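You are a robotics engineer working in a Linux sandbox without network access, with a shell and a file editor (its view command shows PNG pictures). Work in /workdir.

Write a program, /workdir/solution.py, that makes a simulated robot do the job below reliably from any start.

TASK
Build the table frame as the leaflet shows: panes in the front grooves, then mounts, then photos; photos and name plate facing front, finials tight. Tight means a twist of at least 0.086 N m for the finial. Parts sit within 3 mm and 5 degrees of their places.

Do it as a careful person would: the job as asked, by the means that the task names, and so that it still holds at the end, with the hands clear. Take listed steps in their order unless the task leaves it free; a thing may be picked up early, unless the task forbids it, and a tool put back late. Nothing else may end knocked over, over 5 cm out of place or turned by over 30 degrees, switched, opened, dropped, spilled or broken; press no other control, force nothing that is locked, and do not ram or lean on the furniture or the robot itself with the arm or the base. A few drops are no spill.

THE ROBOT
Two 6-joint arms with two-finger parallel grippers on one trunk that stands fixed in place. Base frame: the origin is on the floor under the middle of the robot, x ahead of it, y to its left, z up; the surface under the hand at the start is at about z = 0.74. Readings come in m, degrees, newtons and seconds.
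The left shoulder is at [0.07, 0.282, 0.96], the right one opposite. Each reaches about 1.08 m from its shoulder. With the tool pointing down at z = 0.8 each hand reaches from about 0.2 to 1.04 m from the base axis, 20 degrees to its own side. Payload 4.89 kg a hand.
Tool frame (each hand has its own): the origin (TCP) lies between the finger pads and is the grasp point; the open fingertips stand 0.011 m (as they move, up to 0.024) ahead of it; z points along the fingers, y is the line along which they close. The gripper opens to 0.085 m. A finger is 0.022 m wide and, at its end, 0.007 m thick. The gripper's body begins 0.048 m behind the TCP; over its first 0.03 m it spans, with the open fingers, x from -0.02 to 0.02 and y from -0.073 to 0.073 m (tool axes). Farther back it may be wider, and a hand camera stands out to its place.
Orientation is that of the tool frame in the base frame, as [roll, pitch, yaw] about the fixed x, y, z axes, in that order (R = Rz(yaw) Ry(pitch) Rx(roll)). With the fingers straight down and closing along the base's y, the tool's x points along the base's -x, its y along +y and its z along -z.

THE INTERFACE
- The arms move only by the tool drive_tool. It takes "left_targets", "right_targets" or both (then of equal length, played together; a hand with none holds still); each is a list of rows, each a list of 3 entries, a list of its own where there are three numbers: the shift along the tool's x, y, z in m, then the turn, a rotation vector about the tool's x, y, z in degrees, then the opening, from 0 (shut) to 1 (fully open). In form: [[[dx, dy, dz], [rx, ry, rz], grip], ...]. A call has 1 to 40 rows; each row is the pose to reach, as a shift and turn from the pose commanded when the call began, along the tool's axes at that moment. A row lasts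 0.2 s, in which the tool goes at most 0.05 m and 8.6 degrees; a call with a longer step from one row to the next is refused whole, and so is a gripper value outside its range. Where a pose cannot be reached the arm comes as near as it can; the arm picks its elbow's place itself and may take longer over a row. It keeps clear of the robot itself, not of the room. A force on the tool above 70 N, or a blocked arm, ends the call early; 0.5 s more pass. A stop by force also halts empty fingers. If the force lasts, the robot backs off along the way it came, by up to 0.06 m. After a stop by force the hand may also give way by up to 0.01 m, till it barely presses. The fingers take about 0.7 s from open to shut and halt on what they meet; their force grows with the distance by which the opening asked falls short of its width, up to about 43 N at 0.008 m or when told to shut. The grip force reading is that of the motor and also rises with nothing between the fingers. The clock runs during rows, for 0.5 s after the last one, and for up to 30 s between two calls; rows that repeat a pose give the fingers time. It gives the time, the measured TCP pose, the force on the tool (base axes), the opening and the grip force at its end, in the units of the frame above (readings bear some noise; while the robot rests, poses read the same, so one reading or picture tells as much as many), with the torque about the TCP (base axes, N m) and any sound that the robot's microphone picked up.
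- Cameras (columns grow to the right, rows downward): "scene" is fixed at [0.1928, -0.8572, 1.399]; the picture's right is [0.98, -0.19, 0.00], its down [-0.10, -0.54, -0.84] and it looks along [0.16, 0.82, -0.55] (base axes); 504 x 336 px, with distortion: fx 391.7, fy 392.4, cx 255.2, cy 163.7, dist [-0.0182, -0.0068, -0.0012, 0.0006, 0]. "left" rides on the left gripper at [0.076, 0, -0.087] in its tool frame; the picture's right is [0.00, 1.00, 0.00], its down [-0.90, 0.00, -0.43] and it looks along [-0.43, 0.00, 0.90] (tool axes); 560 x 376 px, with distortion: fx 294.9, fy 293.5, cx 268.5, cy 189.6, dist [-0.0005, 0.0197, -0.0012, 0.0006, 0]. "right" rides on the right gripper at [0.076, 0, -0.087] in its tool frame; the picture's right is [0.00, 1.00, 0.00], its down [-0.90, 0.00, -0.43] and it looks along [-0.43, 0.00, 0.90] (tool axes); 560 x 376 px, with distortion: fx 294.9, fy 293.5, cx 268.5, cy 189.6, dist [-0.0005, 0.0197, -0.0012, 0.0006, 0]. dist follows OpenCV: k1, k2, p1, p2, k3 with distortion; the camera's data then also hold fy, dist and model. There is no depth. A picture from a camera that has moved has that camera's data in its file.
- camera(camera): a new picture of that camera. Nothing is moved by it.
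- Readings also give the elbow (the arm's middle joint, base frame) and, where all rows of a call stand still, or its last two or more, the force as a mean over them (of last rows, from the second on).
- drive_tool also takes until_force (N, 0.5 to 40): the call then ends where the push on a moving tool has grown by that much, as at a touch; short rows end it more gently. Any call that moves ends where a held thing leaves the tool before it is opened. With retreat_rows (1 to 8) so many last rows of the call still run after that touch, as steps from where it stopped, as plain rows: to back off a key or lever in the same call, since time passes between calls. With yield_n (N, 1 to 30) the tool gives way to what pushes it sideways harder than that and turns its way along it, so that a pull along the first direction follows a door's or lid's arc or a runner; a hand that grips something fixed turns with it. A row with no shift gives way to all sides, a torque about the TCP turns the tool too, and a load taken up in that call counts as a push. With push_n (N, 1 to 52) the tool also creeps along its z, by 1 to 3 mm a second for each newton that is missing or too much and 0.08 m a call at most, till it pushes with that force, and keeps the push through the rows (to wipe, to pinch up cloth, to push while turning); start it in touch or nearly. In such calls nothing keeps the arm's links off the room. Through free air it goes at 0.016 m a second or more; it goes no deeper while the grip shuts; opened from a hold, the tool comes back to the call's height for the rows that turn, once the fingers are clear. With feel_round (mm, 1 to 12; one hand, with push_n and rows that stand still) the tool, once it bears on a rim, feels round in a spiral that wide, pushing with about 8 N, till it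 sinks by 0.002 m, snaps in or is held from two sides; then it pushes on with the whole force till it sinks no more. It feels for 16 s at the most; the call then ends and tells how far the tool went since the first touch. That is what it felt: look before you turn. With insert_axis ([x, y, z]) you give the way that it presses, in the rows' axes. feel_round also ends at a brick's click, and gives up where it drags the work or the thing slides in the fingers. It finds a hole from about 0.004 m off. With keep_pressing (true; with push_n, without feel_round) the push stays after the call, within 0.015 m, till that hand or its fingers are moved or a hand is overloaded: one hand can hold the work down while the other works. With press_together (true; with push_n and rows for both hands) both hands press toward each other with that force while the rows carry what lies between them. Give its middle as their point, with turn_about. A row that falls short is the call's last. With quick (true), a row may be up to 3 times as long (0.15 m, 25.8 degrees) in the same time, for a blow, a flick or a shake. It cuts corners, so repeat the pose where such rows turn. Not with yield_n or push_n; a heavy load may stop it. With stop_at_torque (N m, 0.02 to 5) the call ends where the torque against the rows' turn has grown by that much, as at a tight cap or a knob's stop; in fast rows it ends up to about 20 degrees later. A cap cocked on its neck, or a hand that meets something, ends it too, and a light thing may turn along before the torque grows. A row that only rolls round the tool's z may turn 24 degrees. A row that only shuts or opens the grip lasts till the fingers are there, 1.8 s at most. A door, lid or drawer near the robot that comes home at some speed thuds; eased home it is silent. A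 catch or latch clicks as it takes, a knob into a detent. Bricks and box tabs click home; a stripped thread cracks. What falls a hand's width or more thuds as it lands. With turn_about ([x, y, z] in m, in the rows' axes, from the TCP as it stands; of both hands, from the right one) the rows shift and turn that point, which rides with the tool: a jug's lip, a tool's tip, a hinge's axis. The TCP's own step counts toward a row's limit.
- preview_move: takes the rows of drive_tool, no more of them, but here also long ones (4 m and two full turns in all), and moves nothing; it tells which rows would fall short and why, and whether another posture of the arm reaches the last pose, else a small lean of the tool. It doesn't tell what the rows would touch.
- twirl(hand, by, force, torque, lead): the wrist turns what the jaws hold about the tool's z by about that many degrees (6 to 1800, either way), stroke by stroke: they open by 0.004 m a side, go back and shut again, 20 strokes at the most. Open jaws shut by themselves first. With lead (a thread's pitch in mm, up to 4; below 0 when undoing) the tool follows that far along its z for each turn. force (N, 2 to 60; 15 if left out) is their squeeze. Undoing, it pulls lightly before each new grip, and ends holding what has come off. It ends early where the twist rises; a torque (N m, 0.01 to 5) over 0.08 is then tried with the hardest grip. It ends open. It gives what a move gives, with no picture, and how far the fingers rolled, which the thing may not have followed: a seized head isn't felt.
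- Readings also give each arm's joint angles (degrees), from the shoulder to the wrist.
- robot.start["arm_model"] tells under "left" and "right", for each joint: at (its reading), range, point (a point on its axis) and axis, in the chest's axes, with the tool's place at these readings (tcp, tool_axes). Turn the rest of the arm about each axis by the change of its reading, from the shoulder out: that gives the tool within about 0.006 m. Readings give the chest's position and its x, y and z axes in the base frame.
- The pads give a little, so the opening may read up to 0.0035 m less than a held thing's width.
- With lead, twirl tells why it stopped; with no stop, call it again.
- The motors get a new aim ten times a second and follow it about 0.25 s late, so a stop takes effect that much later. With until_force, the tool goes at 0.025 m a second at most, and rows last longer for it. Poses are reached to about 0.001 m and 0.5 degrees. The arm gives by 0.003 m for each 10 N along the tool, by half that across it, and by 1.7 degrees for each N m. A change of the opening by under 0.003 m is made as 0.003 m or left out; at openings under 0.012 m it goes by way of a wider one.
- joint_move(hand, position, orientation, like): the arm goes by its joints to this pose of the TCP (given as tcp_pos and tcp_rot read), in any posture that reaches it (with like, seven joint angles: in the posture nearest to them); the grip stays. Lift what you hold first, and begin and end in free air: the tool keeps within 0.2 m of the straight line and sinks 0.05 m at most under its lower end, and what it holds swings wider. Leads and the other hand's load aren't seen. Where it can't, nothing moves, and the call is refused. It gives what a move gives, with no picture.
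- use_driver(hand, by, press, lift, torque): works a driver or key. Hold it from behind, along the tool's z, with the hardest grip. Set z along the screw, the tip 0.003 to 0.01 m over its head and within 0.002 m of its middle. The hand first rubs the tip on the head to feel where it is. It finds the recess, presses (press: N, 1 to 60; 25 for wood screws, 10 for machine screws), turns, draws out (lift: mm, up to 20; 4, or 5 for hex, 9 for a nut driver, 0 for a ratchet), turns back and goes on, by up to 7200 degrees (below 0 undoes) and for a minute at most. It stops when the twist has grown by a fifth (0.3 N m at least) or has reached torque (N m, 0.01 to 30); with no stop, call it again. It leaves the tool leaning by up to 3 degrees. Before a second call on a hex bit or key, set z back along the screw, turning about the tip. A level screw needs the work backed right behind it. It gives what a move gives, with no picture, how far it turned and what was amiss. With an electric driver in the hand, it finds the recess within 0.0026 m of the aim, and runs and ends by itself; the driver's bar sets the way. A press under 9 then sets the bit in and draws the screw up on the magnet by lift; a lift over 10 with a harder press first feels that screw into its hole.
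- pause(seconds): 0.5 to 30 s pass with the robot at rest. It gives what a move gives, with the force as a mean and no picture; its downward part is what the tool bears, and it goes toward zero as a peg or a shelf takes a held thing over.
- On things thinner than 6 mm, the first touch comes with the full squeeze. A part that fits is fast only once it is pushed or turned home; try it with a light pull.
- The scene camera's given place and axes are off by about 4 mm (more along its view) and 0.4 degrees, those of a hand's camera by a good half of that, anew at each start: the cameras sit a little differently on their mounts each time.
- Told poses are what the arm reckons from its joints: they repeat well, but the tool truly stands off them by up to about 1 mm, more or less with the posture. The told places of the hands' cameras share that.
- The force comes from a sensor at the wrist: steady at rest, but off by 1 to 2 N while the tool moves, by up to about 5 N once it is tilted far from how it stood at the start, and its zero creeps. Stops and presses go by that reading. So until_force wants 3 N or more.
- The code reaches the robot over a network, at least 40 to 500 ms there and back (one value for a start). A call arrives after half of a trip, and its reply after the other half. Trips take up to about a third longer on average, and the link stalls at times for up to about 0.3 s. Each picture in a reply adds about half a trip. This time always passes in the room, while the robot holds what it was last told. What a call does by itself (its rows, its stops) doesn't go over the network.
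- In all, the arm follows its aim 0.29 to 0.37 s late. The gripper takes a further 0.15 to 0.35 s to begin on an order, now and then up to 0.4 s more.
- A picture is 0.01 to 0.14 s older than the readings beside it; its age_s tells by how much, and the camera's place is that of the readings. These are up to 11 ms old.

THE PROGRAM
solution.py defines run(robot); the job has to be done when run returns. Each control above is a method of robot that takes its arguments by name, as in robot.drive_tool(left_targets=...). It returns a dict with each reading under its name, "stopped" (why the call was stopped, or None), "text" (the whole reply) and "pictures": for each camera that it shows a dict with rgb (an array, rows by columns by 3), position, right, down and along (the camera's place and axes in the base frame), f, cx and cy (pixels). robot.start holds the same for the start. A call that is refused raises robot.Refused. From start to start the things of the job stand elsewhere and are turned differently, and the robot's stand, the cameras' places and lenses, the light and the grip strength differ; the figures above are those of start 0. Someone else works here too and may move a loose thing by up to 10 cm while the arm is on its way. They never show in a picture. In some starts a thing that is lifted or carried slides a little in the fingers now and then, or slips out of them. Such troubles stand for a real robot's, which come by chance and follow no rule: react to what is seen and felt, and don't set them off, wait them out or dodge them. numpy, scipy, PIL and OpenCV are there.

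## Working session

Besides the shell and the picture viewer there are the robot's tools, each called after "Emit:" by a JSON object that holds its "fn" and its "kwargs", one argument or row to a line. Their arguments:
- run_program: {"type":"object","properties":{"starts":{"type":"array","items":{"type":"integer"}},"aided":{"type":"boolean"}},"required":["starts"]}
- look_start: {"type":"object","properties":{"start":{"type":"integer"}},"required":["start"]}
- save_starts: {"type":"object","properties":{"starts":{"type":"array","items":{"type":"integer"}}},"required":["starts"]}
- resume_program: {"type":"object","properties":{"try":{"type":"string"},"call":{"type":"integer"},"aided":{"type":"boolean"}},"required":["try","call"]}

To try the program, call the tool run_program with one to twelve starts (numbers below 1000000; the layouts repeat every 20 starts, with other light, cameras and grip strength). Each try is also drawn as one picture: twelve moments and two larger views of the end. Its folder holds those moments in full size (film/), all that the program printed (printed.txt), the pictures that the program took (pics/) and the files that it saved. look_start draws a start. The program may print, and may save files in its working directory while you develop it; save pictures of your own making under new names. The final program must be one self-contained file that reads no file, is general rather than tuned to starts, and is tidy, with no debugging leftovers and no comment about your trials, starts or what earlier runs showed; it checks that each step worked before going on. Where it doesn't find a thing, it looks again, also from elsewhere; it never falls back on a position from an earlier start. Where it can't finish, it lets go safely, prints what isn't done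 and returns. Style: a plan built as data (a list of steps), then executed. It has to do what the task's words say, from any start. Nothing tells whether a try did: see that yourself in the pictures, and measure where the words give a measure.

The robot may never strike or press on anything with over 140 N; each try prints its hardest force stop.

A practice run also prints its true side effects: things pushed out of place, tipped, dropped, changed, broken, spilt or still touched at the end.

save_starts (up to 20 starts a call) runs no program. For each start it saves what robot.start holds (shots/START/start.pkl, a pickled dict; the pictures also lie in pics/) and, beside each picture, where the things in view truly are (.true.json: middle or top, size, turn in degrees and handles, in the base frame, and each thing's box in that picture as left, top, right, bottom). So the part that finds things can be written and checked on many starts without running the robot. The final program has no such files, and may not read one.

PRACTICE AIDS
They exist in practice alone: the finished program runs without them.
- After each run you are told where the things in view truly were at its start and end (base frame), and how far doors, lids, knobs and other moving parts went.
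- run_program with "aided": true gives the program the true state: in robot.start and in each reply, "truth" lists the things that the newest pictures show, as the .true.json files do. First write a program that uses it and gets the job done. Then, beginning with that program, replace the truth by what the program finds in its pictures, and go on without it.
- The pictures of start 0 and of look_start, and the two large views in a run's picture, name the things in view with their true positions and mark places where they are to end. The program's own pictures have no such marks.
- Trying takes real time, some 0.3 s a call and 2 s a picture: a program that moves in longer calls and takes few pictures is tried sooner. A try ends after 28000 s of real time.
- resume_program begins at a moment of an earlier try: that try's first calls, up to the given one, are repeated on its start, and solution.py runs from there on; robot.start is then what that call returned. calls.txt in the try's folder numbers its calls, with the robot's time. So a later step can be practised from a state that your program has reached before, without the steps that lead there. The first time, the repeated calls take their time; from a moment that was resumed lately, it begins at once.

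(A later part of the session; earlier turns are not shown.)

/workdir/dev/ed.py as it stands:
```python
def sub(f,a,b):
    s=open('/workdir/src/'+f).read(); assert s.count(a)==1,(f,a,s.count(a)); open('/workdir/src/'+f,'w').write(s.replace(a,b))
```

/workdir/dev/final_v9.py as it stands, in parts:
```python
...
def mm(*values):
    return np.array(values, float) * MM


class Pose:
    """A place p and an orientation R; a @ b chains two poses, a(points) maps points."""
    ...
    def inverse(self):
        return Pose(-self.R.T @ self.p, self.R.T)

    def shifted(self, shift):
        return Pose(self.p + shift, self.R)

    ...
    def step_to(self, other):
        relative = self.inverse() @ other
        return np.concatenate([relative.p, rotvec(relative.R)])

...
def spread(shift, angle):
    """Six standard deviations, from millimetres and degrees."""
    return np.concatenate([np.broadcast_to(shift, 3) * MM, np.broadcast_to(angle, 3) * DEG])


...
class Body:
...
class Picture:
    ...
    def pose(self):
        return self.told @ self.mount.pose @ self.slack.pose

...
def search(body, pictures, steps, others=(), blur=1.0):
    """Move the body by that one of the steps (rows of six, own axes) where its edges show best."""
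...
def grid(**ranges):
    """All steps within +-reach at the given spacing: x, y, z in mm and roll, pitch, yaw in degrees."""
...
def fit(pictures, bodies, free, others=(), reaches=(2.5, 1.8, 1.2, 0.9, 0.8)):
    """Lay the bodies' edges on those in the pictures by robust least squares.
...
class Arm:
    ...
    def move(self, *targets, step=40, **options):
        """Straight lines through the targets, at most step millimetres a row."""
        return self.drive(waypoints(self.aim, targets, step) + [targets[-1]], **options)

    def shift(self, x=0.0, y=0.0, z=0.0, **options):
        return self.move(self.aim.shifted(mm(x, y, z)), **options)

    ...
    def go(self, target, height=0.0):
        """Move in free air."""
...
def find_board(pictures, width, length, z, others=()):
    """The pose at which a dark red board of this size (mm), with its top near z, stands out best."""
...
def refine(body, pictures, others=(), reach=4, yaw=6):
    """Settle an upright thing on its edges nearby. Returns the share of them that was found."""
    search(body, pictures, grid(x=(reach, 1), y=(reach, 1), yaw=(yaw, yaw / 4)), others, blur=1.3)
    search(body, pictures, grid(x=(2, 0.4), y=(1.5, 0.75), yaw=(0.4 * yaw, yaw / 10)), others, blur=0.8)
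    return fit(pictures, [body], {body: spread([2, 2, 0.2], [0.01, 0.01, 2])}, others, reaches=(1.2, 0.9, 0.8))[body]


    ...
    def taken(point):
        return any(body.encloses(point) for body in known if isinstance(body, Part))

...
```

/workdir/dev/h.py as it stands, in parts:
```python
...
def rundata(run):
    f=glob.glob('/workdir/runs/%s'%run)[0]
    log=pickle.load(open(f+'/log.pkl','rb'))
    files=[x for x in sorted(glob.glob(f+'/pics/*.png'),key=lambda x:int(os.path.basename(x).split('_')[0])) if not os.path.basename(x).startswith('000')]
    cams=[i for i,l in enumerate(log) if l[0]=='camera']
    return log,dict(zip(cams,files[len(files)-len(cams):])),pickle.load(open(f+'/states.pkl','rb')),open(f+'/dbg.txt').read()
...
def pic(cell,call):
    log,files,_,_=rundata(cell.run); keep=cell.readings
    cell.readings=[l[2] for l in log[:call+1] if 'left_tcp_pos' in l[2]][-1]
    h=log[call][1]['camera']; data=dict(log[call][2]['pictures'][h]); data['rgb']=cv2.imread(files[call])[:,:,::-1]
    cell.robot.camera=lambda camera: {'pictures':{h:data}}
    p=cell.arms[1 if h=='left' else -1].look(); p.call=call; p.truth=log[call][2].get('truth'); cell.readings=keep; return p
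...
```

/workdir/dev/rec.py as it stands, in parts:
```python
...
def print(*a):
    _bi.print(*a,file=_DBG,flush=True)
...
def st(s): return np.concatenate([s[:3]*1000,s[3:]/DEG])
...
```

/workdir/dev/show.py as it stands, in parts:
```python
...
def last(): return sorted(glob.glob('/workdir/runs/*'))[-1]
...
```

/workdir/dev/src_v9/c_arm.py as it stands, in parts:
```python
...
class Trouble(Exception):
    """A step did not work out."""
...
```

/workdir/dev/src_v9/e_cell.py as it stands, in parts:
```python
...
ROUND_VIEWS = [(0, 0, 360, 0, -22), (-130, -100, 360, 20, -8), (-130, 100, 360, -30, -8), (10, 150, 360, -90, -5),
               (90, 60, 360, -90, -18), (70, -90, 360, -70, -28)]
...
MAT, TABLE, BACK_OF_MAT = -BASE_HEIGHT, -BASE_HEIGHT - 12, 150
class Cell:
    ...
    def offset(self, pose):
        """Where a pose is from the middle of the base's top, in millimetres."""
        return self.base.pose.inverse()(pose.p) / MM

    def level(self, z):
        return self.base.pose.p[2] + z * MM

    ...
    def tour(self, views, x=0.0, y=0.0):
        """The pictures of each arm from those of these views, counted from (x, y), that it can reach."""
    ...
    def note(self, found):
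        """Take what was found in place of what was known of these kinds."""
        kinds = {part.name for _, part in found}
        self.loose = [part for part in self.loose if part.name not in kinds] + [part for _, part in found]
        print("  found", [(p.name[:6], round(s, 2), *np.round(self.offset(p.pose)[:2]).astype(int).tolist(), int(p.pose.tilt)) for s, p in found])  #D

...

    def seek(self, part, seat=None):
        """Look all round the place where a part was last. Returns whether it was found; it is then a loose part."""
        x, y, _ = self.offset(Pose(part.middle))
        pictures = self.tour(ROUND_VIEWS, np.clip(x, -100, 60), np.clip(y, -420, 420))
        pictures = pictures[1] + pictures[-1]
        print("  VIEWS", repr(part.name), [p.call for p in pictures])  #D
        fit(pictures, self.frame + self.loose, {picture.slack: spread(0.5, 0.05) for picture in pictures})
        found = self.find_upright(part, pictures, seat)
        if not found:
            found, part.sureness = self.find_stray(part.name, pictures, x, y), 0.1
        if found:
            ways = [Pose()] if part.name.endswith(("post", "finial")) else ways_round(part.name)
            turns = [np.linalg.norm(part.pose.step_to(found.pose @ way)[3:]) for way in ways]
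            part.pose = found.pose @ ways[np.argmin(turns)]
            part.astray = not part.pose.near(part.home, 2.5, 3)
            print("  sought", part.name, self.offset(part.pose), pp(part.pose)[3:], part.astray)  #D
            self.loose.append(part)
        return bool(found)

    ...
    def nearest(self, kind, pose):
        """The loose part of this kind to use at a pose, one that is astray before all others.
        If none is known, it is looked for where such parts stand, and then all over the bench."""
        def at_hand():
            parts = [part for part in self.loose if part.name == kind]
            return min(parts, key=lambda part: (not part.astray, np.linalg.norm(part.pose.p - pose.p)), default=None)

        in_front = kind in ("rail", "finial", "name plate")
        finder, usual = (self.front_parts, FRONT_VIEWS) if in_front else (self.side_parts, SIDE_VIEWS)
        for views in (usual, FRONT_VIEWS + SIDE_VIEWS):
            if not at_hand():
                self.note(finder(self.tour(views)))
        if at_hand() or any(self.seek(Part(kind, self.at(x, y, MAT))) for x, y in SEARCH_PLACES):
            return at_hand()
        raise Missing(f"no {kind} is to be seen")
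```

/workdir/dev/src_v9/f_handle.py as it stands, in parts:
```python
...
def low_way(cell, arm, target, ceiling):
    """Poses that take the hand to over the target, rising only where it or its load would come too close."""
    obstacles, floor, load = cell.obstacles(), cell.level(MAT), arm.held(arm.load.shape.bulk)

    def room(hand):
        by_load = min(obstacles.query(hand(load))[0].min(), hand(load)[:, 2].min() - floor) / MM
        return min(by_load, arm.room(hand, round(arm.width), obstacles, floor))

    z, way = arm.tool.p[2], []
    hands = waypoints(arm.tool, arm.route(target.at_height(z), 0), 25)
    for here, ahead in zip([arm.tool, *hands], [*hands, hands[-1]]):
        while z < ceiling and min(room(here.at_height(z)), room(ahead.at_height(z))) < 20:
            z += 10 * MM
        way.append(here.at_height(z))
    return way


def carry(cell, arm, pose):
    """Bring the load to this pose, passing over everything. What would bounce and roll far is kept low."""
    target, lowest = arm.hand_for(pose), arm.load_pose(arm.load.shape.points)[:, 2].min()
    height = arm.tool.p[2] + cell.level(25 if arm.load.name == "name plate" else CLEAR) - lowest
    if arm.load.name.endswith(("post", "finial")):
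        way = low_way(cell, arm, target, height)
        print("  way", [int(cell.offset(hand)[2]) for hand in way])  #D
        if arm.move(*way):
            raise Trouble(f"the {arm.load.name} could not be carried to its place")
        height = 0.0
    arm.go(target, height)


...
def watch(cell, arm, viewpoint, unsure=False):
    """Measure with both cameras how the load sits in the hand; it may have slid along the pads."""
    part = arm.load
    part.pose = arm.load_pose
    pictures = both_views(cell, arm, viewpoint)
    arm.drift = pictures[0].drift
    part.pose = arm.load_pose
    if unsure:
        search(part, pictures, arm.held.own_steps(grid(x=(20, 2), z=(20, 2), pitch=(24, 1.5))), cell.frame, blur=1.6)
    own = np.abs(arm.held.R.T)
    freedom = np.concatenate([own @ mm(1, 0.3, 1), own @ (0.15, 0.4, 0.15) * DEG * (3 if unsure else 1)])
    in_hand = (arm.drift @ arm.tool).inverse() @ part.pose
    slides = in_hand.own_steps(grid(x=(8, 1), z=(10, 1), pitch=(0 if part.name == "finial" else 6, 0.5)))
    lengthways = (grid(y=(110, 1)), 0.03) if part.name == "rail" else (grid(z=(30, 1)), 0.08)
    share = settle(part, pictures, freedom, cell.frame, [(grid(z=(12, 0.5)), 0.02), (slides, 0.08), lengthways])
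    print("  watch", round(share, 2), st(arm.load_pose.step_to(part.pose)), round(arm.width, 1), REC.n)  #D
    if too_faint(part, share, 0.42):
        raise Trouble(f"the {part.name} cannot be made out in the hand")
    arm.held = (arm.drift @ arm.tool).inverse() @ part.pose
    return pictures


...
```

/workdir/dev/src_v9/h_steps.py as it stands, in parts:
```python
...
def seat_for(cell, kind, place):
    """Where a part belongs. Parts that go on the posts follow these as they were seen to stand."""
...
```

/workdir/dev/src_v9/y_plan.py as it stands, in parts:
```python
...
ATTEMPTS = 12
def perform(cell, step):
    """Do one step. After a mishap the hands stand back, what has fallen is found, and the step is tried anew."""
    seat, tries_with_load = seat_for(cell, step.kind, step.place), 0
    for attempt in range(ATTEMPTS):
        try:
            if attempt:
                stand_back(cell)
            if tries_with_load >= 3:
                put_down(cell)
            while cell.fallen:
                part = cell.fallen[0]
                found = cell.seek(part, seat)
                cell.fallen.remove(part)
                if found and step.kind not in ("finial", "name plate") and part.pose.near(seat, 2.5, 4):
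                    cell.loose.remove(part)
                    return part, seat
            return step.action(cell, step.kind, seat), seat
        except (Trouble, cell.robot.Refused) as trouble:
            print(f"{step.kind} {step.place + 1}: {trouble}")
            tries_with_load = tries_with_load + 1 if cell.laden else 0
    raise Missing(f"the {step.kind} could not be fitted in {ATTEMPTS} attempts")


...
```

View /workdir/v/a.png

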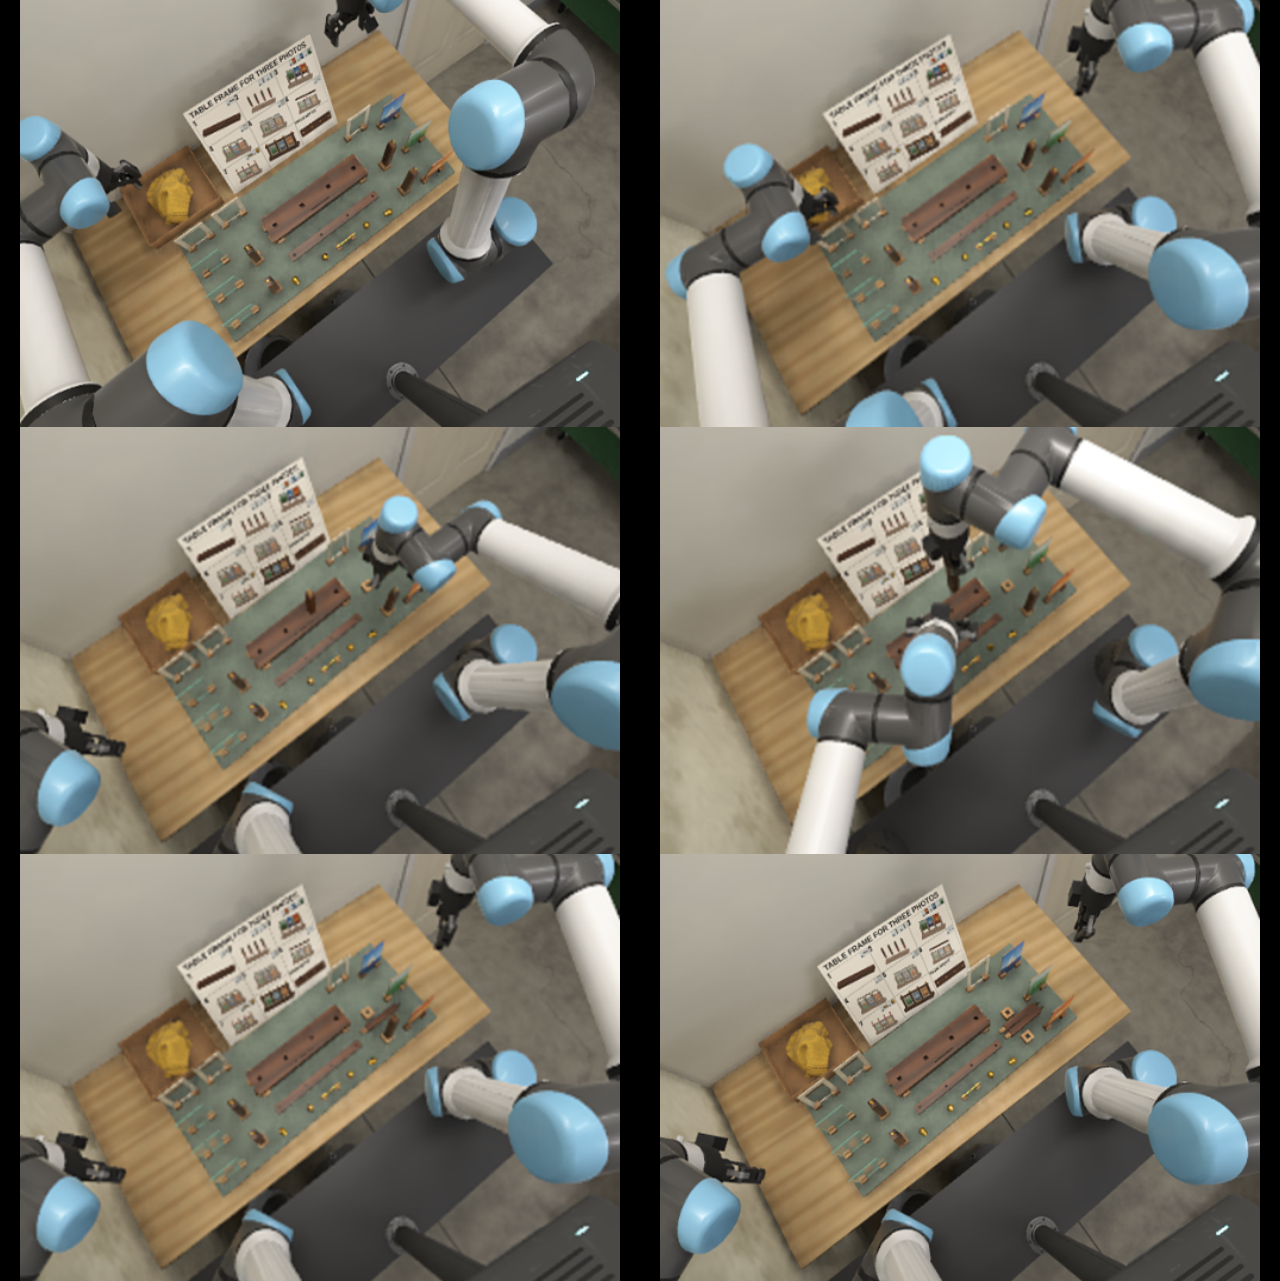

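View /workdir/v/b.png

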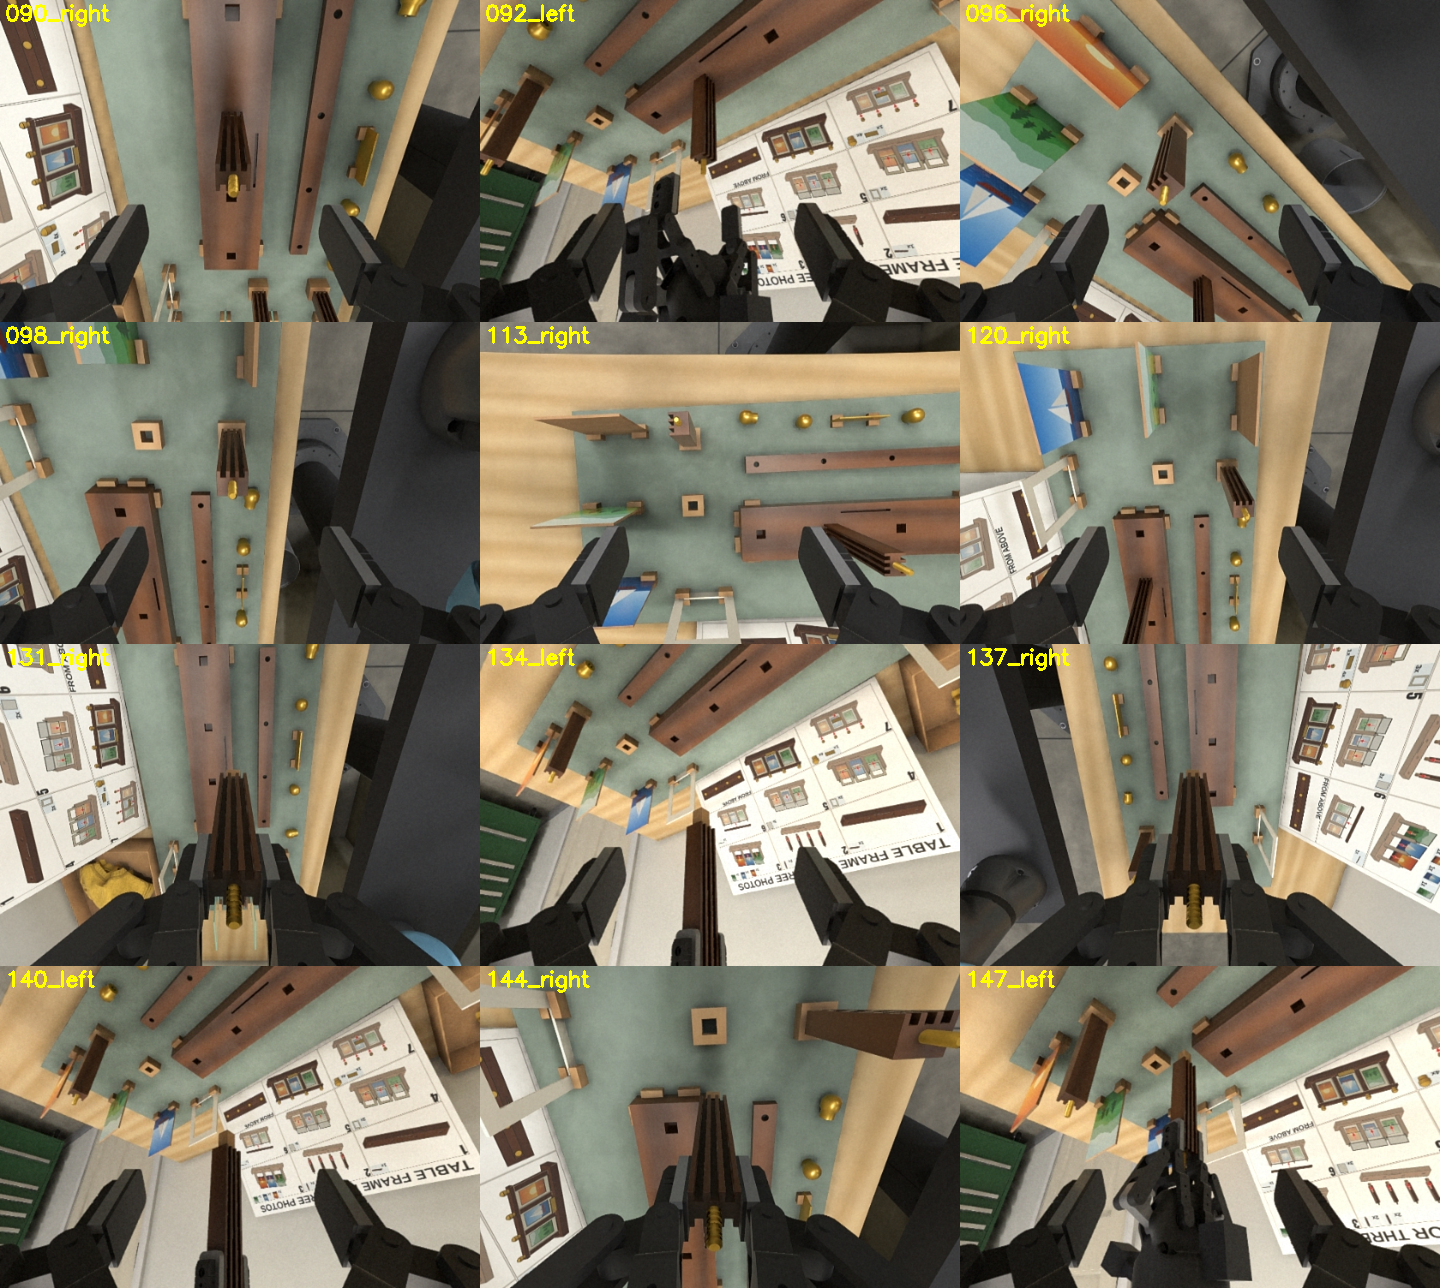

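```bash
cd /workdir && cat > solution.py <<'P'
import numpy as np
def show(tag, o):
    print(tag, o['clock'], o['right_tcp_pos'], o['right_tcp_rot'], 'F', o['right_ft_force'], 'T', o['right_ft_torque'], 'w', o['right_gripper_width'], o['right_grip_force'], o.get('stopped'))
def run(robot):
    show('after lift', robot.start)
    robot.camera(camera='right'); robot.camera(camera='scene')
    show('pause', robot.pause(seconds=1))
    robot.camera(camera='right')
P
```

```text
(no output)
```

Emit:
{"fn": "resume_program", "kwargs": {
  "try": "035_start235",
  "call": 84
}}

```text
start 235: the program ran to its end; ended at 166 s after 4 calls; force stops 0; side effects: tf post4 is still touched; picture: runs/036_start235/film.png
truly, at the start (base frame, m): end post middle [0.317, 0.15, 0.835], turned -90.0 degrees; double grooved post middle [0.417, 0.15, 0.835], turned -90.0 degrees; double grooved post middle [0.417, -0.35, 0.835], turned -90.0 degrees; end post middle [0.317, -0.35, 0.835], turned -90.0 degrees; small pane middle [0.302, 0.265, 0.815], turned -90.0 degrees; small window mount middle [0.562, 0.265, 0.815], turned -90.0 degrees; hill photo middle [0.417, -0.472, 0.815], turned -90.0 degrees; small pane middle [0.387, 0.265, 0.815], turned -90.0 degrees; small window mount middle [0.562, 0.145, 0.815], turned -90.0 degrees; boat photo middle [0.532, -0.458, 0.815], turned -90.0 degrees; small pane middle [0.472, 0.265, 0.815], turned -90.0 degrees; small window mount middle [0.562, -0.34, 0.815], turned -90.0 degrees; sunset photo middle [0.302, -0.458, 0.815], turned -90.0 degrees; top rail middle [0.359, -0.1, 0.758], turned -90.0 degrees; name plate middle [0.299, -0.1, 0.767], turned -90.0 degrees; finial middle [0.297, 0.09, 0.762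], turned 98.0 degrees
truly, at the end (base frame, m): end post middle [0.317, 0.15, 0.835], turned -90.0 degrees; double grooved post middle [0.417, 0.15, 0.835], turned -90.0 degrees; double grooved post middle [0.462, -0.15, 0.845], turned -90.0 degrees; end post middle [0.317, -0.35, 0.846], turned -90.0 degrees; small pane middle [0.302, 0.265, 0.815], turned -90.0 degrees; small window mount middle [0.562, 0.265, 0.815], turned -90.0 degrees; hill photo middle [0.417, -0.472, 0.815], turned -90.0 degrees; small pane middle [0.387, 0.265, 0.815], turned -90.0 degrees; small window mount middle [0.562, 0.145, 0.815], turned -90.0 degrees; boat photo middle [0.532, -0.458, 0.815], turned -90.0 degrees; small pane middle [0.472, 0.265, 0.815], turned -90.0 degrees; small window mount middle [0.562, -0.34, 0.815], turned -90.0 degrees; sunset photo middle [0.302, -0.458, 0.815], turned -90.0 degrees; top rail middle [0.359, -0.1, 0.758], turned -90.0 degrees; name plate middle [0.299, -0.1, 0.767], turned -90.0 degrees; finial middle [0.297, 0.09, 0.762], turned 98.0 degrees
after lift 164.1 [0.3163, -0.3506, 0.9316] [179.6, -0.1, 90.0] F [0.3, -0.6, -0.4] T [0.06, 0.04, -0.01] w 0.0224 31.7 None
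pause 165.9 [0.3163, -0.3506, 0.9315] [179.6, -0.1, 90.0] F [0.5, -0.6, -0.1] T [0.06, 0.07, -0.01] w 0.0224 31.3 None
```

Emit:
{"fn": "resume_program", "kwargs": {
  "try": "035_start235",
  "call": 85
}}

```text
start 235: the program ran to its end; ended at 171 s after 4 calls; force stops 0; side effects: none; picture: runs/037_start235/film.png
truly, at the start (base frame, m): end post middle [0.317, 0.15, 0.835], turned -90.0 degrees; double grooved post middle [0.417, 0.15, 0.835], turned -90.0 degrees; double grooved post middle [0.417, -0.35, 0.835], turned -90.0 degrees; end post middle [0.317, -0.35, 0.835], turned -90.0 degrees; small pane middle [0.302, 0.265, 0.815], turned -90.0 degrees; small window mount middle [0.562, 0.265, 0.815], turned -90.0 degrees; hill photo middle [0.417, -0.472, 0.815], turned -90.0 degrees; small pane middle [0.387, 0.265, 0.815], turned -90.0 degrees; small window mount middle [0.562, 0.145, 0.815], turned -90.0 degrees; boat photo middle [0.532, -0.458, 0.815], turned -90.0 degrees; small pane middle [0.472, 0.265, 0.815], turned -90.0 degrees; small window mount middle [0.562, -0.34, 0.815], turned -90.0 degrees; sunset photo middle [0.302, -0.458, 0.815], turned -90.0 degrees; top rail middle [0.359, -0.1, 0.758], turned -90.0 degrees; name plate middle [0.299, -0.1, 0.767], turned -90.0 degrees; finial middle [0.297, 0.09, 0.762], turned 98.0 degrees
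truly, at the end (base frame, m): end post middle [0.342, 0.181, 0.835], turned -87.0 degrees; double grooved post middle [0.442, 0.186, 0.835], turned -87.0 degrees; double grooved post middle [0.501, -0.112, 0.845], turned -87.0 degrees; end post middle [0.365, -0.318, 0.835], turned -87.0 degrees; small pane middle [0.322, 0.296, 0.815], turned -87.0 degrees; small window mount middle [0.584, 0.307, 0.816], turned -87.0 degrees; hill photo middle [0.471, -0.435, 0.815], turned -87.0 degrees; small pane middle [0.407, 0.299, 0.815], turned -87.0 degrees; small window mount middle [0.589, 0.188, 0.816], turned -87.0 degrees; boat photo middle [0.585, -0.416, 0.815], turned -87.0 degrees; small pane middle [0.492, 0.303, 0.815], turned -87.0 degrees; small window mount middle [0.609, -0.297, 0.815], turned -87.0 degrees; sunset photo middle [0.355, -0.427, 0.815], turned -87.0 degrees; top rail middle [0.396, -0.066, 0.758], turned -87.0 degrees; name plate middle [0.336, -0.069, 0.767], turned -87.0 degrees; finial middle [0.326, 0.117, 0.763], turned -80.0 degrees
after lift 169.4 [0.4107, -0.2866, 0.9418] [-179.7, 0.2, -151.4] F [0.3, 0.1, 0.7] T [-0.01, 0.03, 0.0] w 0.0 25.7 stopped in row 17 (right hand): the held thing left the tool; the commanded pose is now the measured one
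pause 171.2 [0.4105, -0.2867, 0.9418] [-179.8, 0.2, -151.5] F [0.3, -0.3, 0.6] T [0.03, 0.03, -0.01] w 0.0 25.9 None
```

```bash
cd /workdir && cp dev/final_v9.py solution.py; ls runs/036*/pics runs/037*/pics
```

```text
runs/036_start235/pics:
105_right.json
105_right.png
106_scene.json
106_scene.png
108_right.json
108_right.png

runs/037_start235/pics:
107_right.json
107_right.png
108_scene.json
108_scene.png
110_right.json
110_right.png
```

```bash
cd /workdir && cmp solution.py dev/final_v9.py; diff -rq src dev/src_v9; python3 - <<'P'
import sys
sys.path.insert(0,'dev')
from ed import sub
sub('f_handle.py','''    """Poses that take the hand to over the target, rising only where it or its load would come too close."""
    obstacles, floor, load = cell.obstacles(), cell.level(MAT), arm.held(arm.load.shape.bulk)
''','''    """Poses that take the hand to over the target, rising only where it or its load would come too close.
    A post gets more room below, since it can slide a long way in the fingers and still be held."""
    obstacles, floor, load = cell.obstacles(), cell.level(MAT), arm.held(arm.load.shape.bulk)
    if arm.load.name.endswith("post"):
        load = np.vstack([load, load + mm(0, 0, 16)])
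''')
sub('f_handle.py','''    """Bring the load to this pose, passing over everything. What would bounce and roll far is kept low."""
''','''    """Bring the load to this pose, passing over everything. What would bounce and roll far is kept low.
    The way down is felt, in case the load hangs lower than it was taken."""
''')
sub('f_handle.py','''        height = 0.0
    arm.go(target, height)
''','''        arm.go(way[-1])
    else:
        arm.go(target.shifted(mm(0, 0, 15)), height)
    if arm.move(target, step=5, until_force=6):
        arm.shift(z=12)
''')
sub('f_handle.py','''(grid(z=(30, 1)), 0.08)''','''(grid(z=(33, 1)), 0.08)''')
sub('e_cell.py','''    def seek(self, part, seat=None):
        """Look all round the place where a part was last. Returns whether it was found; it is then a loose part."""
        x, y, _ = self.offset(Pose(part.middle))
        pictures = self.tour(ROUND_VIEWS, np.clip(x, -100, 60), np.clip(y, -420, 420))
        pictures = pictures[1] + pictures[-1]
''','''    def follow_mat(self, pictures):
        """The mat lies loose. If the base shows clearly better elsewhere, all that is on the mat has gone with it."""
        best = fit(pictures, [self.base], {self.base: spread(0.001, 0.001)}, self.frame, (0.8,))[self.base] + 0.12
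        print("  mat", round(best - 0.12, 2))  #D
        change = Pose()
        for guess in filter(None, (self.base.pose, find_board(pictures, 80, 360, self.level(0)))):
            base = Body("base", self.base.shape, guess)
            search(base, pictures, grid(x=(8, 2), y=(8, 2), yaw=(1.5, 0.5)), blur=1.5)
            share = refine(base, pictures, reach=2, yaw=1)
            print("  mat?", round(share, 2), st(self.base.pose.step_to(base.pose)))  #D
            if share > max(best, 0.5):
                best, change = share, base.pose @ self.base.pose.inverse()
        for body in self.known + self.fallen:
            body.pose = change @ body.pose
        for part in self.loose + self.fallen:
            part.home = change @ part.home
        for picture in self.first_pictures:
            picture.told = change @ picture.told

    def look_round(self, views, x=0.0, y=0.0):
        """A tour after something was not where it should be."""
        pictures = self.tour(views, x, y)
        self.follow_mat(pictures[1] + pictures[-1])
        return pictures

    def seek(self, part, seat=None):
        """Look all round the place where a part was last. Returns whether it was found; it is then a loose part."""
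        x, y, _ = self.offset(Pose(part.middle))
        pictures = self.look_round(ROUND_VIEWS, np.clip(x, -100, 60), np.clip(y, -420, 420))
        pictures = pictures[1] + pictures[-1]
''')
sub('e_cell.py','''self.note(finder(self.tour(views)))''','''self.note(finder(self.look_round(views)))''')
P
cat dev/h.py; grep -n "seat" src/h_steps.py src/f_handle.py | grep -n "def \|fetch\|nearest"
```

```text
exec(open('/workdir/dev/replay.py').read())
import types
REC=types.SimpleNamespace(n=0)
_src=open('/workdir/dev/rec.py').read()
exec(_src[_src.index('def _U('):_src.index('def snapshot')]); exec(_src[_src.index('def restore'):_src.index('_seek=')])
@functools.lru_cache(2)
def rundata(run):
    f=glob.glob('/workdir/runs/%s'%run)[0]
    log=pickle.load(open(f+'/log.pkl','rb'))
    files=[x for x in sorted(glob.glob(f+'/pics/*.png'),key=lambda x:int(os.path.basename(x).split('_')[0])) if not os.path.basename(x).startswith('000')]
    cams=[i for i,l in enumerate(log) if l[0]=='camera']
    return log,dict(zip(cams,files[len(files)-len(cams):])),pickle.load(open(f+'/states.pkl','rb')),open(f+'/dbg.txt').read()
def load(run,tag):
    log,files,S,_=rundata(run); t,n,d=[s for s in S if str(s[0])==str(tag)][0]
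    o=[l[2] for l in log[:n+1] if 'left_tcp_pos' in l[2]][-1]
    cell=Cell(types.SimpleNamespace(start=o)); restore(cell,d); cell.run=run; return cell
def pic(cell,call):
    log,files,_,_=rundata(cell.run); keep=cell.readings
    cell.readings=[l[2] for l in log[:call+1] if 'left_tcp_pos' in l[2]][-1]
    h=log[call][1]['camera']; data=dict(log[call][2]['pictures'][h]); data['rgb']=cv2.imread(files[call])[:,:,::-1]
    cell.robot.camera=lambda camera: {'pictures':{h:data}}
    p=cell.arms[1 if h=='left' else -1].look(); p.call=call; p.truth=log[call][2].get('truth'); cell.readings=keep; return p
def first(cell):
    log,files,S,_=rundata(cell.run); return [pic(cell,c) for c in sorted(files) if c<=S[0][1]][1:]
1:src/h_steps.py:13:def seat_for(cell, kind, place):
2:src/h_steps.py:30:def set_post(cell, kind, seat):
3:src/h_steps.py:31:    arm = fetch(cell, kind, seat)
7:src/h_steps.py:37:def slide_sheet(cell, kind, seat):
8:src/h_steps.py:39:    arm = fetch(cell, kind, seat)
13:src/h_steps.py:49:def lay_rail(cell, kind, seat):
14:src/h_steps.py:50:    arm = fetch(cell, kind, seat)
18:src/h_steps.py:56:def set_plate(cell, kind, seat):
19:src/h_steps.py:58:    arm = fetch(cell, kind, seat)
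23:src/h_steps.py:64:def pick_finial(cell, seat):
24:src/h_steps.py:66:    finial = cell.nearest("finial", seat)
25:src/h_steps.py:81:def fetch_finial(cell, seat):
27:src/h_steps.py:91:def screw_finial(cell, kind, seat):
31:src/h_steps.py:102:        arm = fetch_finial(cell, seat)
38:src/f_handle.py:128:def fetch(cell, kind, seat):
40:src/f_handle.py:133:    part = cell.nearest(kind, seat)
41:src/f_handle.py:203:def viewpoint_for(cell, arm, kind, seat):
44:src/f_handle.py:247:def feel_in(cell, arm, seat, fitting):
52:src/f_handle.py:262:def height_over(arm, seat):
54:src/f_handle.py:266:def lower(arm, seat, height=0.0, force=None):
59:src/f_handle.py:286:def confirm(cell, arm, part, seat):
```

```bash
cd /workdir && python3 - <<'P'
import sys
sys.path.insert(0,'dev')
from ed import sub
s=open('src/e_cell.py').read()
a=s.index('    def follow_mat'); b=s.index('    def look_round')
s=s[:a]+'''    def shifted_base(self, pictures):
        """The pose at which the base shows clearly better than where it was, or None."""
        here = fit(pictures, [self.base], {self.base: spread(0.001, 0.001)}, reaches=(0.8,))[self.base]
        tried = [(max(here + 0.12, 0.5), None)]
        for guess in filter(None, (self.base.pose, find_board(pictures, 80, 360, self.level(0)))):
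            base = Body("base", self.base.shape, guess)
            search(base, pictures, grid(x=(8, 2), y=(8, 2), yaw=(1.5, 0.5)), blur=1.5)
            tried.append((refine(base, pictures, reach=2, yaw=1), base.pose))
        print("  mat", round(here, 2), [(round(s, 2), st(self.base.pose.step_to(p))[[0, 1, 2, 5]]) for s, p in tried[1:]])  #D
        return max(tried, key=lambda pair: pair[0])[1]

'''+s[b:]
open('src/e_cell.py','w').write(s)
sub('e_cell.py','''        """A tour after something was not where it should be."""
        pictures = self.tour(views, x, y)
        self.follow_mat(pictures[1] + pictures[-1])
        return pictures
''','''        """A tour after something has gone amiss. The mat lies loose, and may have shifted with all that is on it."""
        pictures = self.tour(views, x, y)
        pose = self.shifted_base(pictures[1] + pictures[-1])
        if not pose:
            return pictures
        change = pose @ self.base.pose.inverse()
        for body in self.known + self.fallen:
            body.pose = change @ body.pose
        for part in self.loose + self.fallen:
            part.home = change @ part.home
        for picture in self.first_pictures:
            picture.told = change @ picture.told
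        raise Trouble("the mat has shifted")
''')
sub('y_plan.py','''    seat, tries_with_load = seat_for(cell, step.kind, step.place), 0
    for attempt in range(ATTEMPTS):
        try:
''','''    tries_with_load = 0
    for attempt in range(ATTEMPTS):
        seat = seat_for(cell, step.kind, step.place)
        try:
''')
P
cat dev/replay.py | head -30; cat > dev/t70.py <<'P'
exec(open('/workdir/dev/h.py').read())
import re,builtins
from multiprocessing import Pool
def one(run):
    out=[]
    global print
    log,files,S,dbg=rundata(run)
    for m in re.finditer(r"VIEWS '([a-z ]+)' \[(.*?)\]",dbg):
        calls=[int(c) for c in m.group(2).split(',')]
        tag=[s for s in S if str(s[0]).startswith('seek') and s[1]<calls[0]][-1][0]
        cell=load(run,tag); ps=[pic(cell,c) for c in calls]; t=time.time(); L=[]
        print=lambda *a: L.append(' '.join(map(str,a)))
        r=cell.shifted_base(ps); out.append('%s %s %s n=%d built=%d %s %s %.1fs'%(run,tag,m.group(1),len(ps),len(cell.built),'SHIFT' if r else '-',L[-1],time.time()-t))
    return out
if __name__=='__main__':
    runs=[os.path.basename(f) for f in sorted(glob.glob('/workdir/runs/025*')+glob.glob('/workdir/runs/03[1-4]*'))]
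    with Pool(4) as p:
        for o in p.imap(one,runs): builtins.print('\n'.join(o),flush=True)
P
nproc; timeout 570 python3 dev/t70.py 2>&1 | sed 's/array//g; s/np.float64//g' | cut -c1-190
```

```text
import sys; sys.path.insert(0,'/workdir/dev')
import pickle,glob,os,time,json
for _f in sorted(glob.glob('/workdir/src/[a-y]_*.py')):
    exec(compile(open(_f).read(),_f,'exec'))
np.set_printoptions(precision=2, suppress=True, linewidth=170)
def st(s): return np.concatenate([s[:3]*1000,s[3:]/DEG])
def pp(P): return np.concatenate([P.p*1000,rotvec(P.R)/DEG])
class _C: pass
def loadlog(folder):
    """returns log, list of pictures (with .arm, .call, .tool, .truth), cell"""
    folder=glob.glob('/workdir/runs/%s'%folder)[0]
    log=pickle.load(open(folder+'/log.pkl','rb'))
    files=[f for f in sorted(glob.glob(folder+'/pics/*.png'),key=lambda f:int(os.path.basename(f).split('_')[0])) if not os.path.basename(f).startswith('000')]
    files=files[len(files)-sum(l[0]=='camera' for l in log):]
    cell=_C(); cell.readings=log[0][2]; cell.robot=_C(); cell.arms={1:Arm(cell,'left'),-1:Arm(cell,'right')}
    pics=[]; k=0
    for i,(name,kw,o) in enumerate(log):
        if name=='camera':
            h=kw['camera']; f=files[k]; k+=1; assert h in f,(h,f)
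            if h=='scene': continue
            data=dict(o['pictures'][h]); data['rgb']=cv2.imread(f)[:,:,::-1]
            cell.robot.camera=lambda camera: {**cell.readings,'pictures':{h:data}}
            arm=cell.arms[1 if h=='left' else -1]
            p=arm.look(); p.arm=arm; p.call=i; p.tool=arm.tool; p.other_tool=arm.other.tool; p.truth=o.get('truth'); p.file=f; pics.append(p)
        elif 'left_tcp_pos' in o: cell.readings=o
    return log,pics,cell
def draw(p,bodies,z=2,others=(),crop=None):
    im=cv2.resize(p.rgb[:,:,::-1].astype(np.uint8),None,fx=z,fy=z,interpolation=cv2.INTER_CUBIC)
    for b in bodies:
        pts,n=p.edge_samples(b,[*bodies,*others])
2
025_start164 seek64 double post n=11 built=0 -   mat 0.9 [((0.91), ([-0.1 ,  0.3 ,  0.15,  0.02])), ((0.91), ([-0.14,  0.29,  0.19,  0.02]))] 10.2s
025_start164 seek471 finial n=11 built=14 -   mat 0.52 [((0.48), ([-0.31,  0.21,  0.07,  0.13])), ((0.32), ([-13.13,   0.12,  -0.04,   1.35]))] 9.5s
025_start164 seek658 finial n=11 built=17 -   mat 0.52 [((0.52), ([ 0.02,  0.8 , -0.2 ,  0.01])), ((0.27), ([-7.94,  1.16, -0.04,  2.92]))] 9.3s
025_start164 seek682 finial n=6 built=17 -   mat 0.61 [((0.61), ([-0.34,  1.45, -0.  , -0.01])), ((0.34), ([-4.55, 22.84,  0.03, -3.  ]))] 5.6s
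025_start164 seek695 finial n=6 built=17 -   mat 0.57 [((0.57), ([-0.05,  0.35,  0.1 , -0.01])), ((0.45), ([ -0.12, -21.06,   0.08,   0.03]))] 4.9s
025_start164 seek708 finial n=11 built=17 -   mat 0.4 [((0.41), ([ 0.24,  0.64, -0.1 ,  0.05])), ((0.41), ([ 0.14,  0.62, -0.04, -0.  ]))] 9.6s
025_start164 seek732 finial n=6 built=17 -   mat 0.56 [((0.56), ([-0.26,  0.54, -0.07, -0.03])), ((0.47), ([-0.38, 22.13, -0.09, -0.06]))] 5.3s
025_start164 seek745 finial n=6 built=17 -   mat 0.52 [((0.52), ([-0.08,  0.24, -0.  ,  0.01])), ((0.4), ([ -1.92, -20.96,  -0.1 ,   0.75]))] 5.1s
025_start165 seek248 mount n=6 built=7 -   mat 0.51 [((0.51), ([0.05, 0.14, 0.22, 0.02])), ((0.46), ([ 0.04, 16.24,  0.17,  0.02]))] 6.4s
025_start165 seek296 mount n=6 built=8 -   mat 0.46 [((0.48), ([ 0.36,  0.17,  0.03, -0.06])), ((0.38), ([  0.26, -19.24,  -0.03,  -0.04]))] 5.4s
025_start165 seek345 mount n=11 built=9 -   mat 0.48 [((0.48), ([ 0.09,  0.56,  0.25, -0.02])), ((0.48), ([ 0.09,  0.48,  0.25, -0.03]))] 10.3s
025_start165 seek482 finial n=11 built=13 -   mat 0.49 [((0.5), ([ 0.09, -0.11,  0.26, -0.01])), ((0.33), ([-3.33, -0.26,  0.14, -1.14]))] 8.9s
025_start165 seek539 finial n=11 built=13 -   mat 0.5 [((0.5), ([ 0.03, -0.26,  0.07,  0.  ])), ((0.32), ([-3.4 , -0.25,  0.18, -1.15]))] 9.3s
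025_start165 seek758 name plate n=11 built=17 -   mat 0.43 [((0.43), ([-0.06,  0.02,  0.14, -0.08])), ((0.44), ([-0.08, -0.01,  0.13, -0.08]))] 9.5s
025_start166 seek114 double post n=12 built=2 -   mat 0.7 [((0.7), ([-0.03,  0.04, -0.02, -0.01])), ((0.7), ([-0.05,  0.07, -0.02, -0.02]))] 10.5s
025_start166 seek238 sunset photo n=6 built=6 -   mat 0.59 [((0.44), ([-2.63, -2.35, -0.17,  1.13])), ((0.49), ([  0.21, -21.37,  -0.27,   0.08]))] 5.7s
025_start166 seek376 pane n=11 built=10 -   mat 0.53 [((0.53), ([ 0.03, -0.06, -0.11, -0.  ])), ((0.53), ([ 0.03, -0.22, -0.15, -0.01]))] 9.7s
025_start166 seek418 pane n=11 built=11 -   mat 0.5 [((0.51), ([ 0.07, -0.01, -0.1 , -0.02])), ((0.51), ([ 0.08, -0.01, -0.1 ,  0.01]))] 9.4s
025_start166 seek545 finial n=6 built=14 -   mat 0.56 [((0.55), ([-0.06, -0.15, -0.27, -0.08])), ((0.55), ([-0.06, -0.12, -0.26, -0.08]))] 5.5s
025_start166 seek600 finial n=11 built=15 -   mat 0.48 [((0.48), ([-0.  , -0.02, -0.2 , -0.01])), ((0.48), ([ 0.  , -0.02, -0.2 , -0.01]))] 8.8s
025_start167 seek99 end post n=6 built=1 -   mat 0.8 [((0.82), ([ 0.31,  0.06, -0.4 ,  0.13])), ((0.82), ([ 0.26,  0.05, -0.39,  0.14]))] 6.1s
025_start167 seek170 double post n=11 built=2 -   mat 0.74 [((0.74), ([ 0.18,  0.01, -0.35,  0.04])), ((0.74), ([ 0.18,  0.  , -0.35,  0.04]))] 9.8s
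025_start167 seek249 double post n=11 built=2 -   mat 0.67 [((0.69), ([ 0.37,  0.05, -0.25,  0.01])), ((0.69), ([ 0.38,  0.04, -0.26,  0.02]))] 9.8s
025_start167 seek360 hill photo n=6 built=4 -   mat 0.63 [((0.64), ([-0.08, -0.17, -0.1 ,  0.05])), ((0.5), ([ -0.06, -21.86,  -0.09,   0.05]))] 5.0s
025_start167 seek468 mount n=11 built=7 -   mat 0.55 [((0.56), ([0.16, 0.21, 0.01, 0.05])), ((0.56), ([ 0.16,  0.18, -0.  ,  0.05]))] 9.0s
025_start167 seek758 finial n=11 built=16 -   mat 0.5 [((0.51), ([ 0.24,  0.23, -0.23,  0.04])), ((0.27), ([-8.01,  0.13, -0.17,  3.02]))] 9.8s
025_start168 seek143 end post n=6 built=3 -   mat 0.77 [((0.77), ([-0.15,  0.14,  0.51,  0.06])), ((0.77), ([-0.16,  0.14,  0.51,  0.05]))] 5.7s
025_start168 seek271 sunset photo n=11 built=6 -   mat 0.56 [((0.57), ([ 0.29, -0.54,  0.07,  0.02])), ((0.57), ([ 0.29, -0.51,  0.07,  0.01]))] 9.8s
025_start168 seek379 pane n=11 built=10 -   mat 0.55 [((0.55), ([ 0.  , -0.33,  0.12, -0.01])), ((0.55), ([-0.  , -0.31,  0.13, -0.  ]))] 9.6s
025_start168 seek697 name plate n=11 built=18 -   mat 0.48 [((0.48), ([ 0.29, -0.47,  0.02,  0.01])), ((0.48), ([ 0.28, -0.46,  0.03, -0.01]))] 9.5s
025_start169 seek90 end post n=6 built=1 -   mat 0.77 [((0.77), ([-0.01, -0.06, -0.36,  0.11])), ((0.77), ([ 0.01, -0.06, -0.36,  0.1 ]))] 5.9s
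025_start170 seek155 end post n=6 built=3 -   mat 0.6 [((0.59), ([ 0.24,  0.32, -0.29, -0.02])), ((0.59), ([ 0.22,  0.41, -0.26, -0.03]))] 5.4s
025_start170 seek212 boat photo n=11 built=5 -   mat 0.61 [((0.61), ([ 0.01, -0.14, -0.02, -0.02])), ((0.57), ([ 0.03, -1.8 ,  0.01, -0.02]))] 9.2s
025_start170 seek520 finial n=6 built=15 -   mat 0.54 [((0.56), ([ 0.27, -0.22, -0.35, -0.03])), ((0.27), ([-8.29, -0.31,  0.02, -2.99]))] 5.9s
025_start170 seek614 finial n=6 built=17 -   mat 0.58 [((0.58), ([ 0.19, -0.42, -0.11, -0.  ])), ((0.39), ([-1.08, -0.31,  0.14,  1.41]))] 5.9s
025_start171 seek114 double post n=6 built=2 -   mat 0.9 [((0.9), ([-0.39,  0.04,  0.08, -0.04])), ((0.64), ([-0.39, 12.98,  0.1 , -0.06]))] 5.9s
025_start171 seek354 pane n=6 built=10 -   mat 0.6 [((0.61), ([-0.14,  0.09, -0.03,  0.03])), ((0.54), ([-0.11, 21.42, -0.01,  0.04]))] 5.2s
025_start171 seek453 rail n=11 built=13 -   mat 0.56 [((0.56), ([ 0.04,  0.09, -0.44, -0.05])), ((0.56), ([ 0.04,  0.06, -0.44, -0.06]))] 9.2s
031_start165 seek0 mount n=11 built=9 -   mat 0.48 [((0.49), ([ 0.21, -0.03,  0.14, -0.03])), ((0.49), ([ 0.19, -0.07,  0.13, -0.02]))] 9.3s
031_start165 seek45 mount n=11 built=9 -   mat 0.47 [((0.48), ([ 0.16,  0.14,  0.2 , -0.  ])), ((0.48), ([ 0.14,  0.08,  0.19, -0.  ]))] 9.9s
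031_start165 seek88 mount n=11 built=9 -   mat 0.47 [((0.48), ([0.05, 0.6 , 0.3 , 0.02])), ((0.48), ([0.04, 0.56, 0.29, 0.02]))] 9.4s
031_start165 seek133 mount n=11 built=9 -   mat 0.45 [((0.45), ([-0.09,  0.55,  0.35,  0.04])), ((0.46), ([-0.11,  0.67,  0.33,  0.08]))] 9.3s
031_start165 seek177 mount n=11 built=9 -   mat 0.45 [((0.45), ([-0.24,  0.45,  0.28,  0.09])), ((0.45), ([-0.28,  0.49,  0.28,  0.11]))] 9.7s
031_start165 seek220 mount n=11 built=9 -   mat 0.45 [((0.47), ([-0.36,  0.87,  0.18,  0.11])), ((0.47), ([-0.35,  0.84,  0.18,  0.1 ]))] 7.8s
031_start165 seek261 mount n=11 built=9 -   mat 0.44 [((0.46), ([-0.32,  0.87,  0.21,  0.1 ])), ((0.46), ([-0.31,  0.82,  0.2 ,  0.11]))] 6.9s
032_start165 seek0 mount n=11 built=9 -   mat 0.49 [((0.5), ([ 0.13,  0.11,  0.22, -0.01])), ((0.5), ([ 0.11,  0.08,  0.22, -0.01]))] 9.6s
032_start165 seek40 mount n=6 built=9 -   mat 0.45 [((0.45), ([ 0.28, -0.35, -0.  ,  0.16])), ((0.46), ([ 0.21, -0.45, -0.06,  0.08]))] 6.0s
032_start165 seek71 mount n=10 built=9 -   mat 0.46 [((0.47), ([-0.34, -0.05,  0.25, -0.1 ])), ((0.47), ([-0.31, -0.01,  0.28, -0.11]))] 9.0s
032_start165 seek113 mount n=10 built=9 -   mat 0.45 [((0.46), ([-0.29, -0.34,  0.23, -0.08])), ((0.45), ([-0.27, -0.39,  0.22, -0.08]))] 9.1s
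032_start165 seek152 mount n=10 built=9 -   mat 0.44 [((0.46), ([-0.28, -0.33,  0.28, -0.15])), ((0.46), ([-0.37, -0.5 ,  0.25, -0.11]))] 7.6s
032_start165 seek192 mount n=10 built=9 -   mat 0.44 [((0.46), ([-0.37, -0.49,  0.28, -0.11])), ((0.46), ([-0.4 , -0.55,  0.24, -0.09]))] 6.1s
032_start165 seek229 mount n=10 built=9 -   mat 0.46 [((0.48), ([-0.37, -0.79,  0.29, -0.06])), ((0.47), ([-0.39, -0.43,  0.34, -0.05]))] 4.3s
033_start165 seek8 mount n=11 built=9 -   mat 0.49 [((0.49), ([ 0.12, -0.31,  0.08, -0.02])), ((0.49), ([ 0.1 , -0.07,  0.08, -0.01]))] 9.4s
033_start165 seek81 mount n=10 built=9 -   mat 0.48 [((0.48), ([ 0.04,  0.36,  0.33, -0.04])), ((0.48), ([ 0.02,  0.57,  0.36, -0.02]))] 9.2s
033_start165 seek158 mount n=11 built=9 -   mat 0.45 [((0.47), ([-0.09,  1.09,  0.28,  0.04])), ((0.47), ([-0.07,  1.04,  0.28,  0.03]))] 8.8s
033_start165 seek227 mount n=11 built=9 -   mat 0.42 [((0.45), ([-0.28,  1.33,  0.17,  0.13])), ((0.45), ([-0.27,  1.28,  0.18,  0.13]))] 9.5s
033_start165 seek305 mount n=11 built=9 -   mat 0.42 [((0.47), ([-0.46,  2.09,  0.2 ,  0.11])), ((0.47), ([-0.44,  2.2 ,  0.21,  0.13]))] 7.6s
033_start165 seek378 mount n=11 built=9 -   mat 0.41 [((0.46), ([-0.53,  2.76,  0.08,  0.13])), ((0.47), ([-0.48,  2.48,  0.05,  0.14]))] 4.9s
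034_start165 seek0 mount n=11 built=9 -   mat 0.49 [((0.49), ([ 0.15,  0.05,  0.12, -0.01])), ((0.5), ([ 0.14, -0.39,  0.05, -0.03]))] 9.6s
034_start165 seek46 mount n=11 built=9 -   mat 0.47 [((0.48), ([0.05, 0.02, 0.38, 0.03])), ((0.48), ([ 0.04, -0.02,  0.39,  0.04]))] 9.4s
034_start165 seek106 mount n=11 built=9 -   mat 0.46 [((0.46), ([-0.1 ,  0.27,  0.32,  0.05])), ((0.46), ([-0.11,  0.21,  0.32,  0.06]))] 9.9s
```

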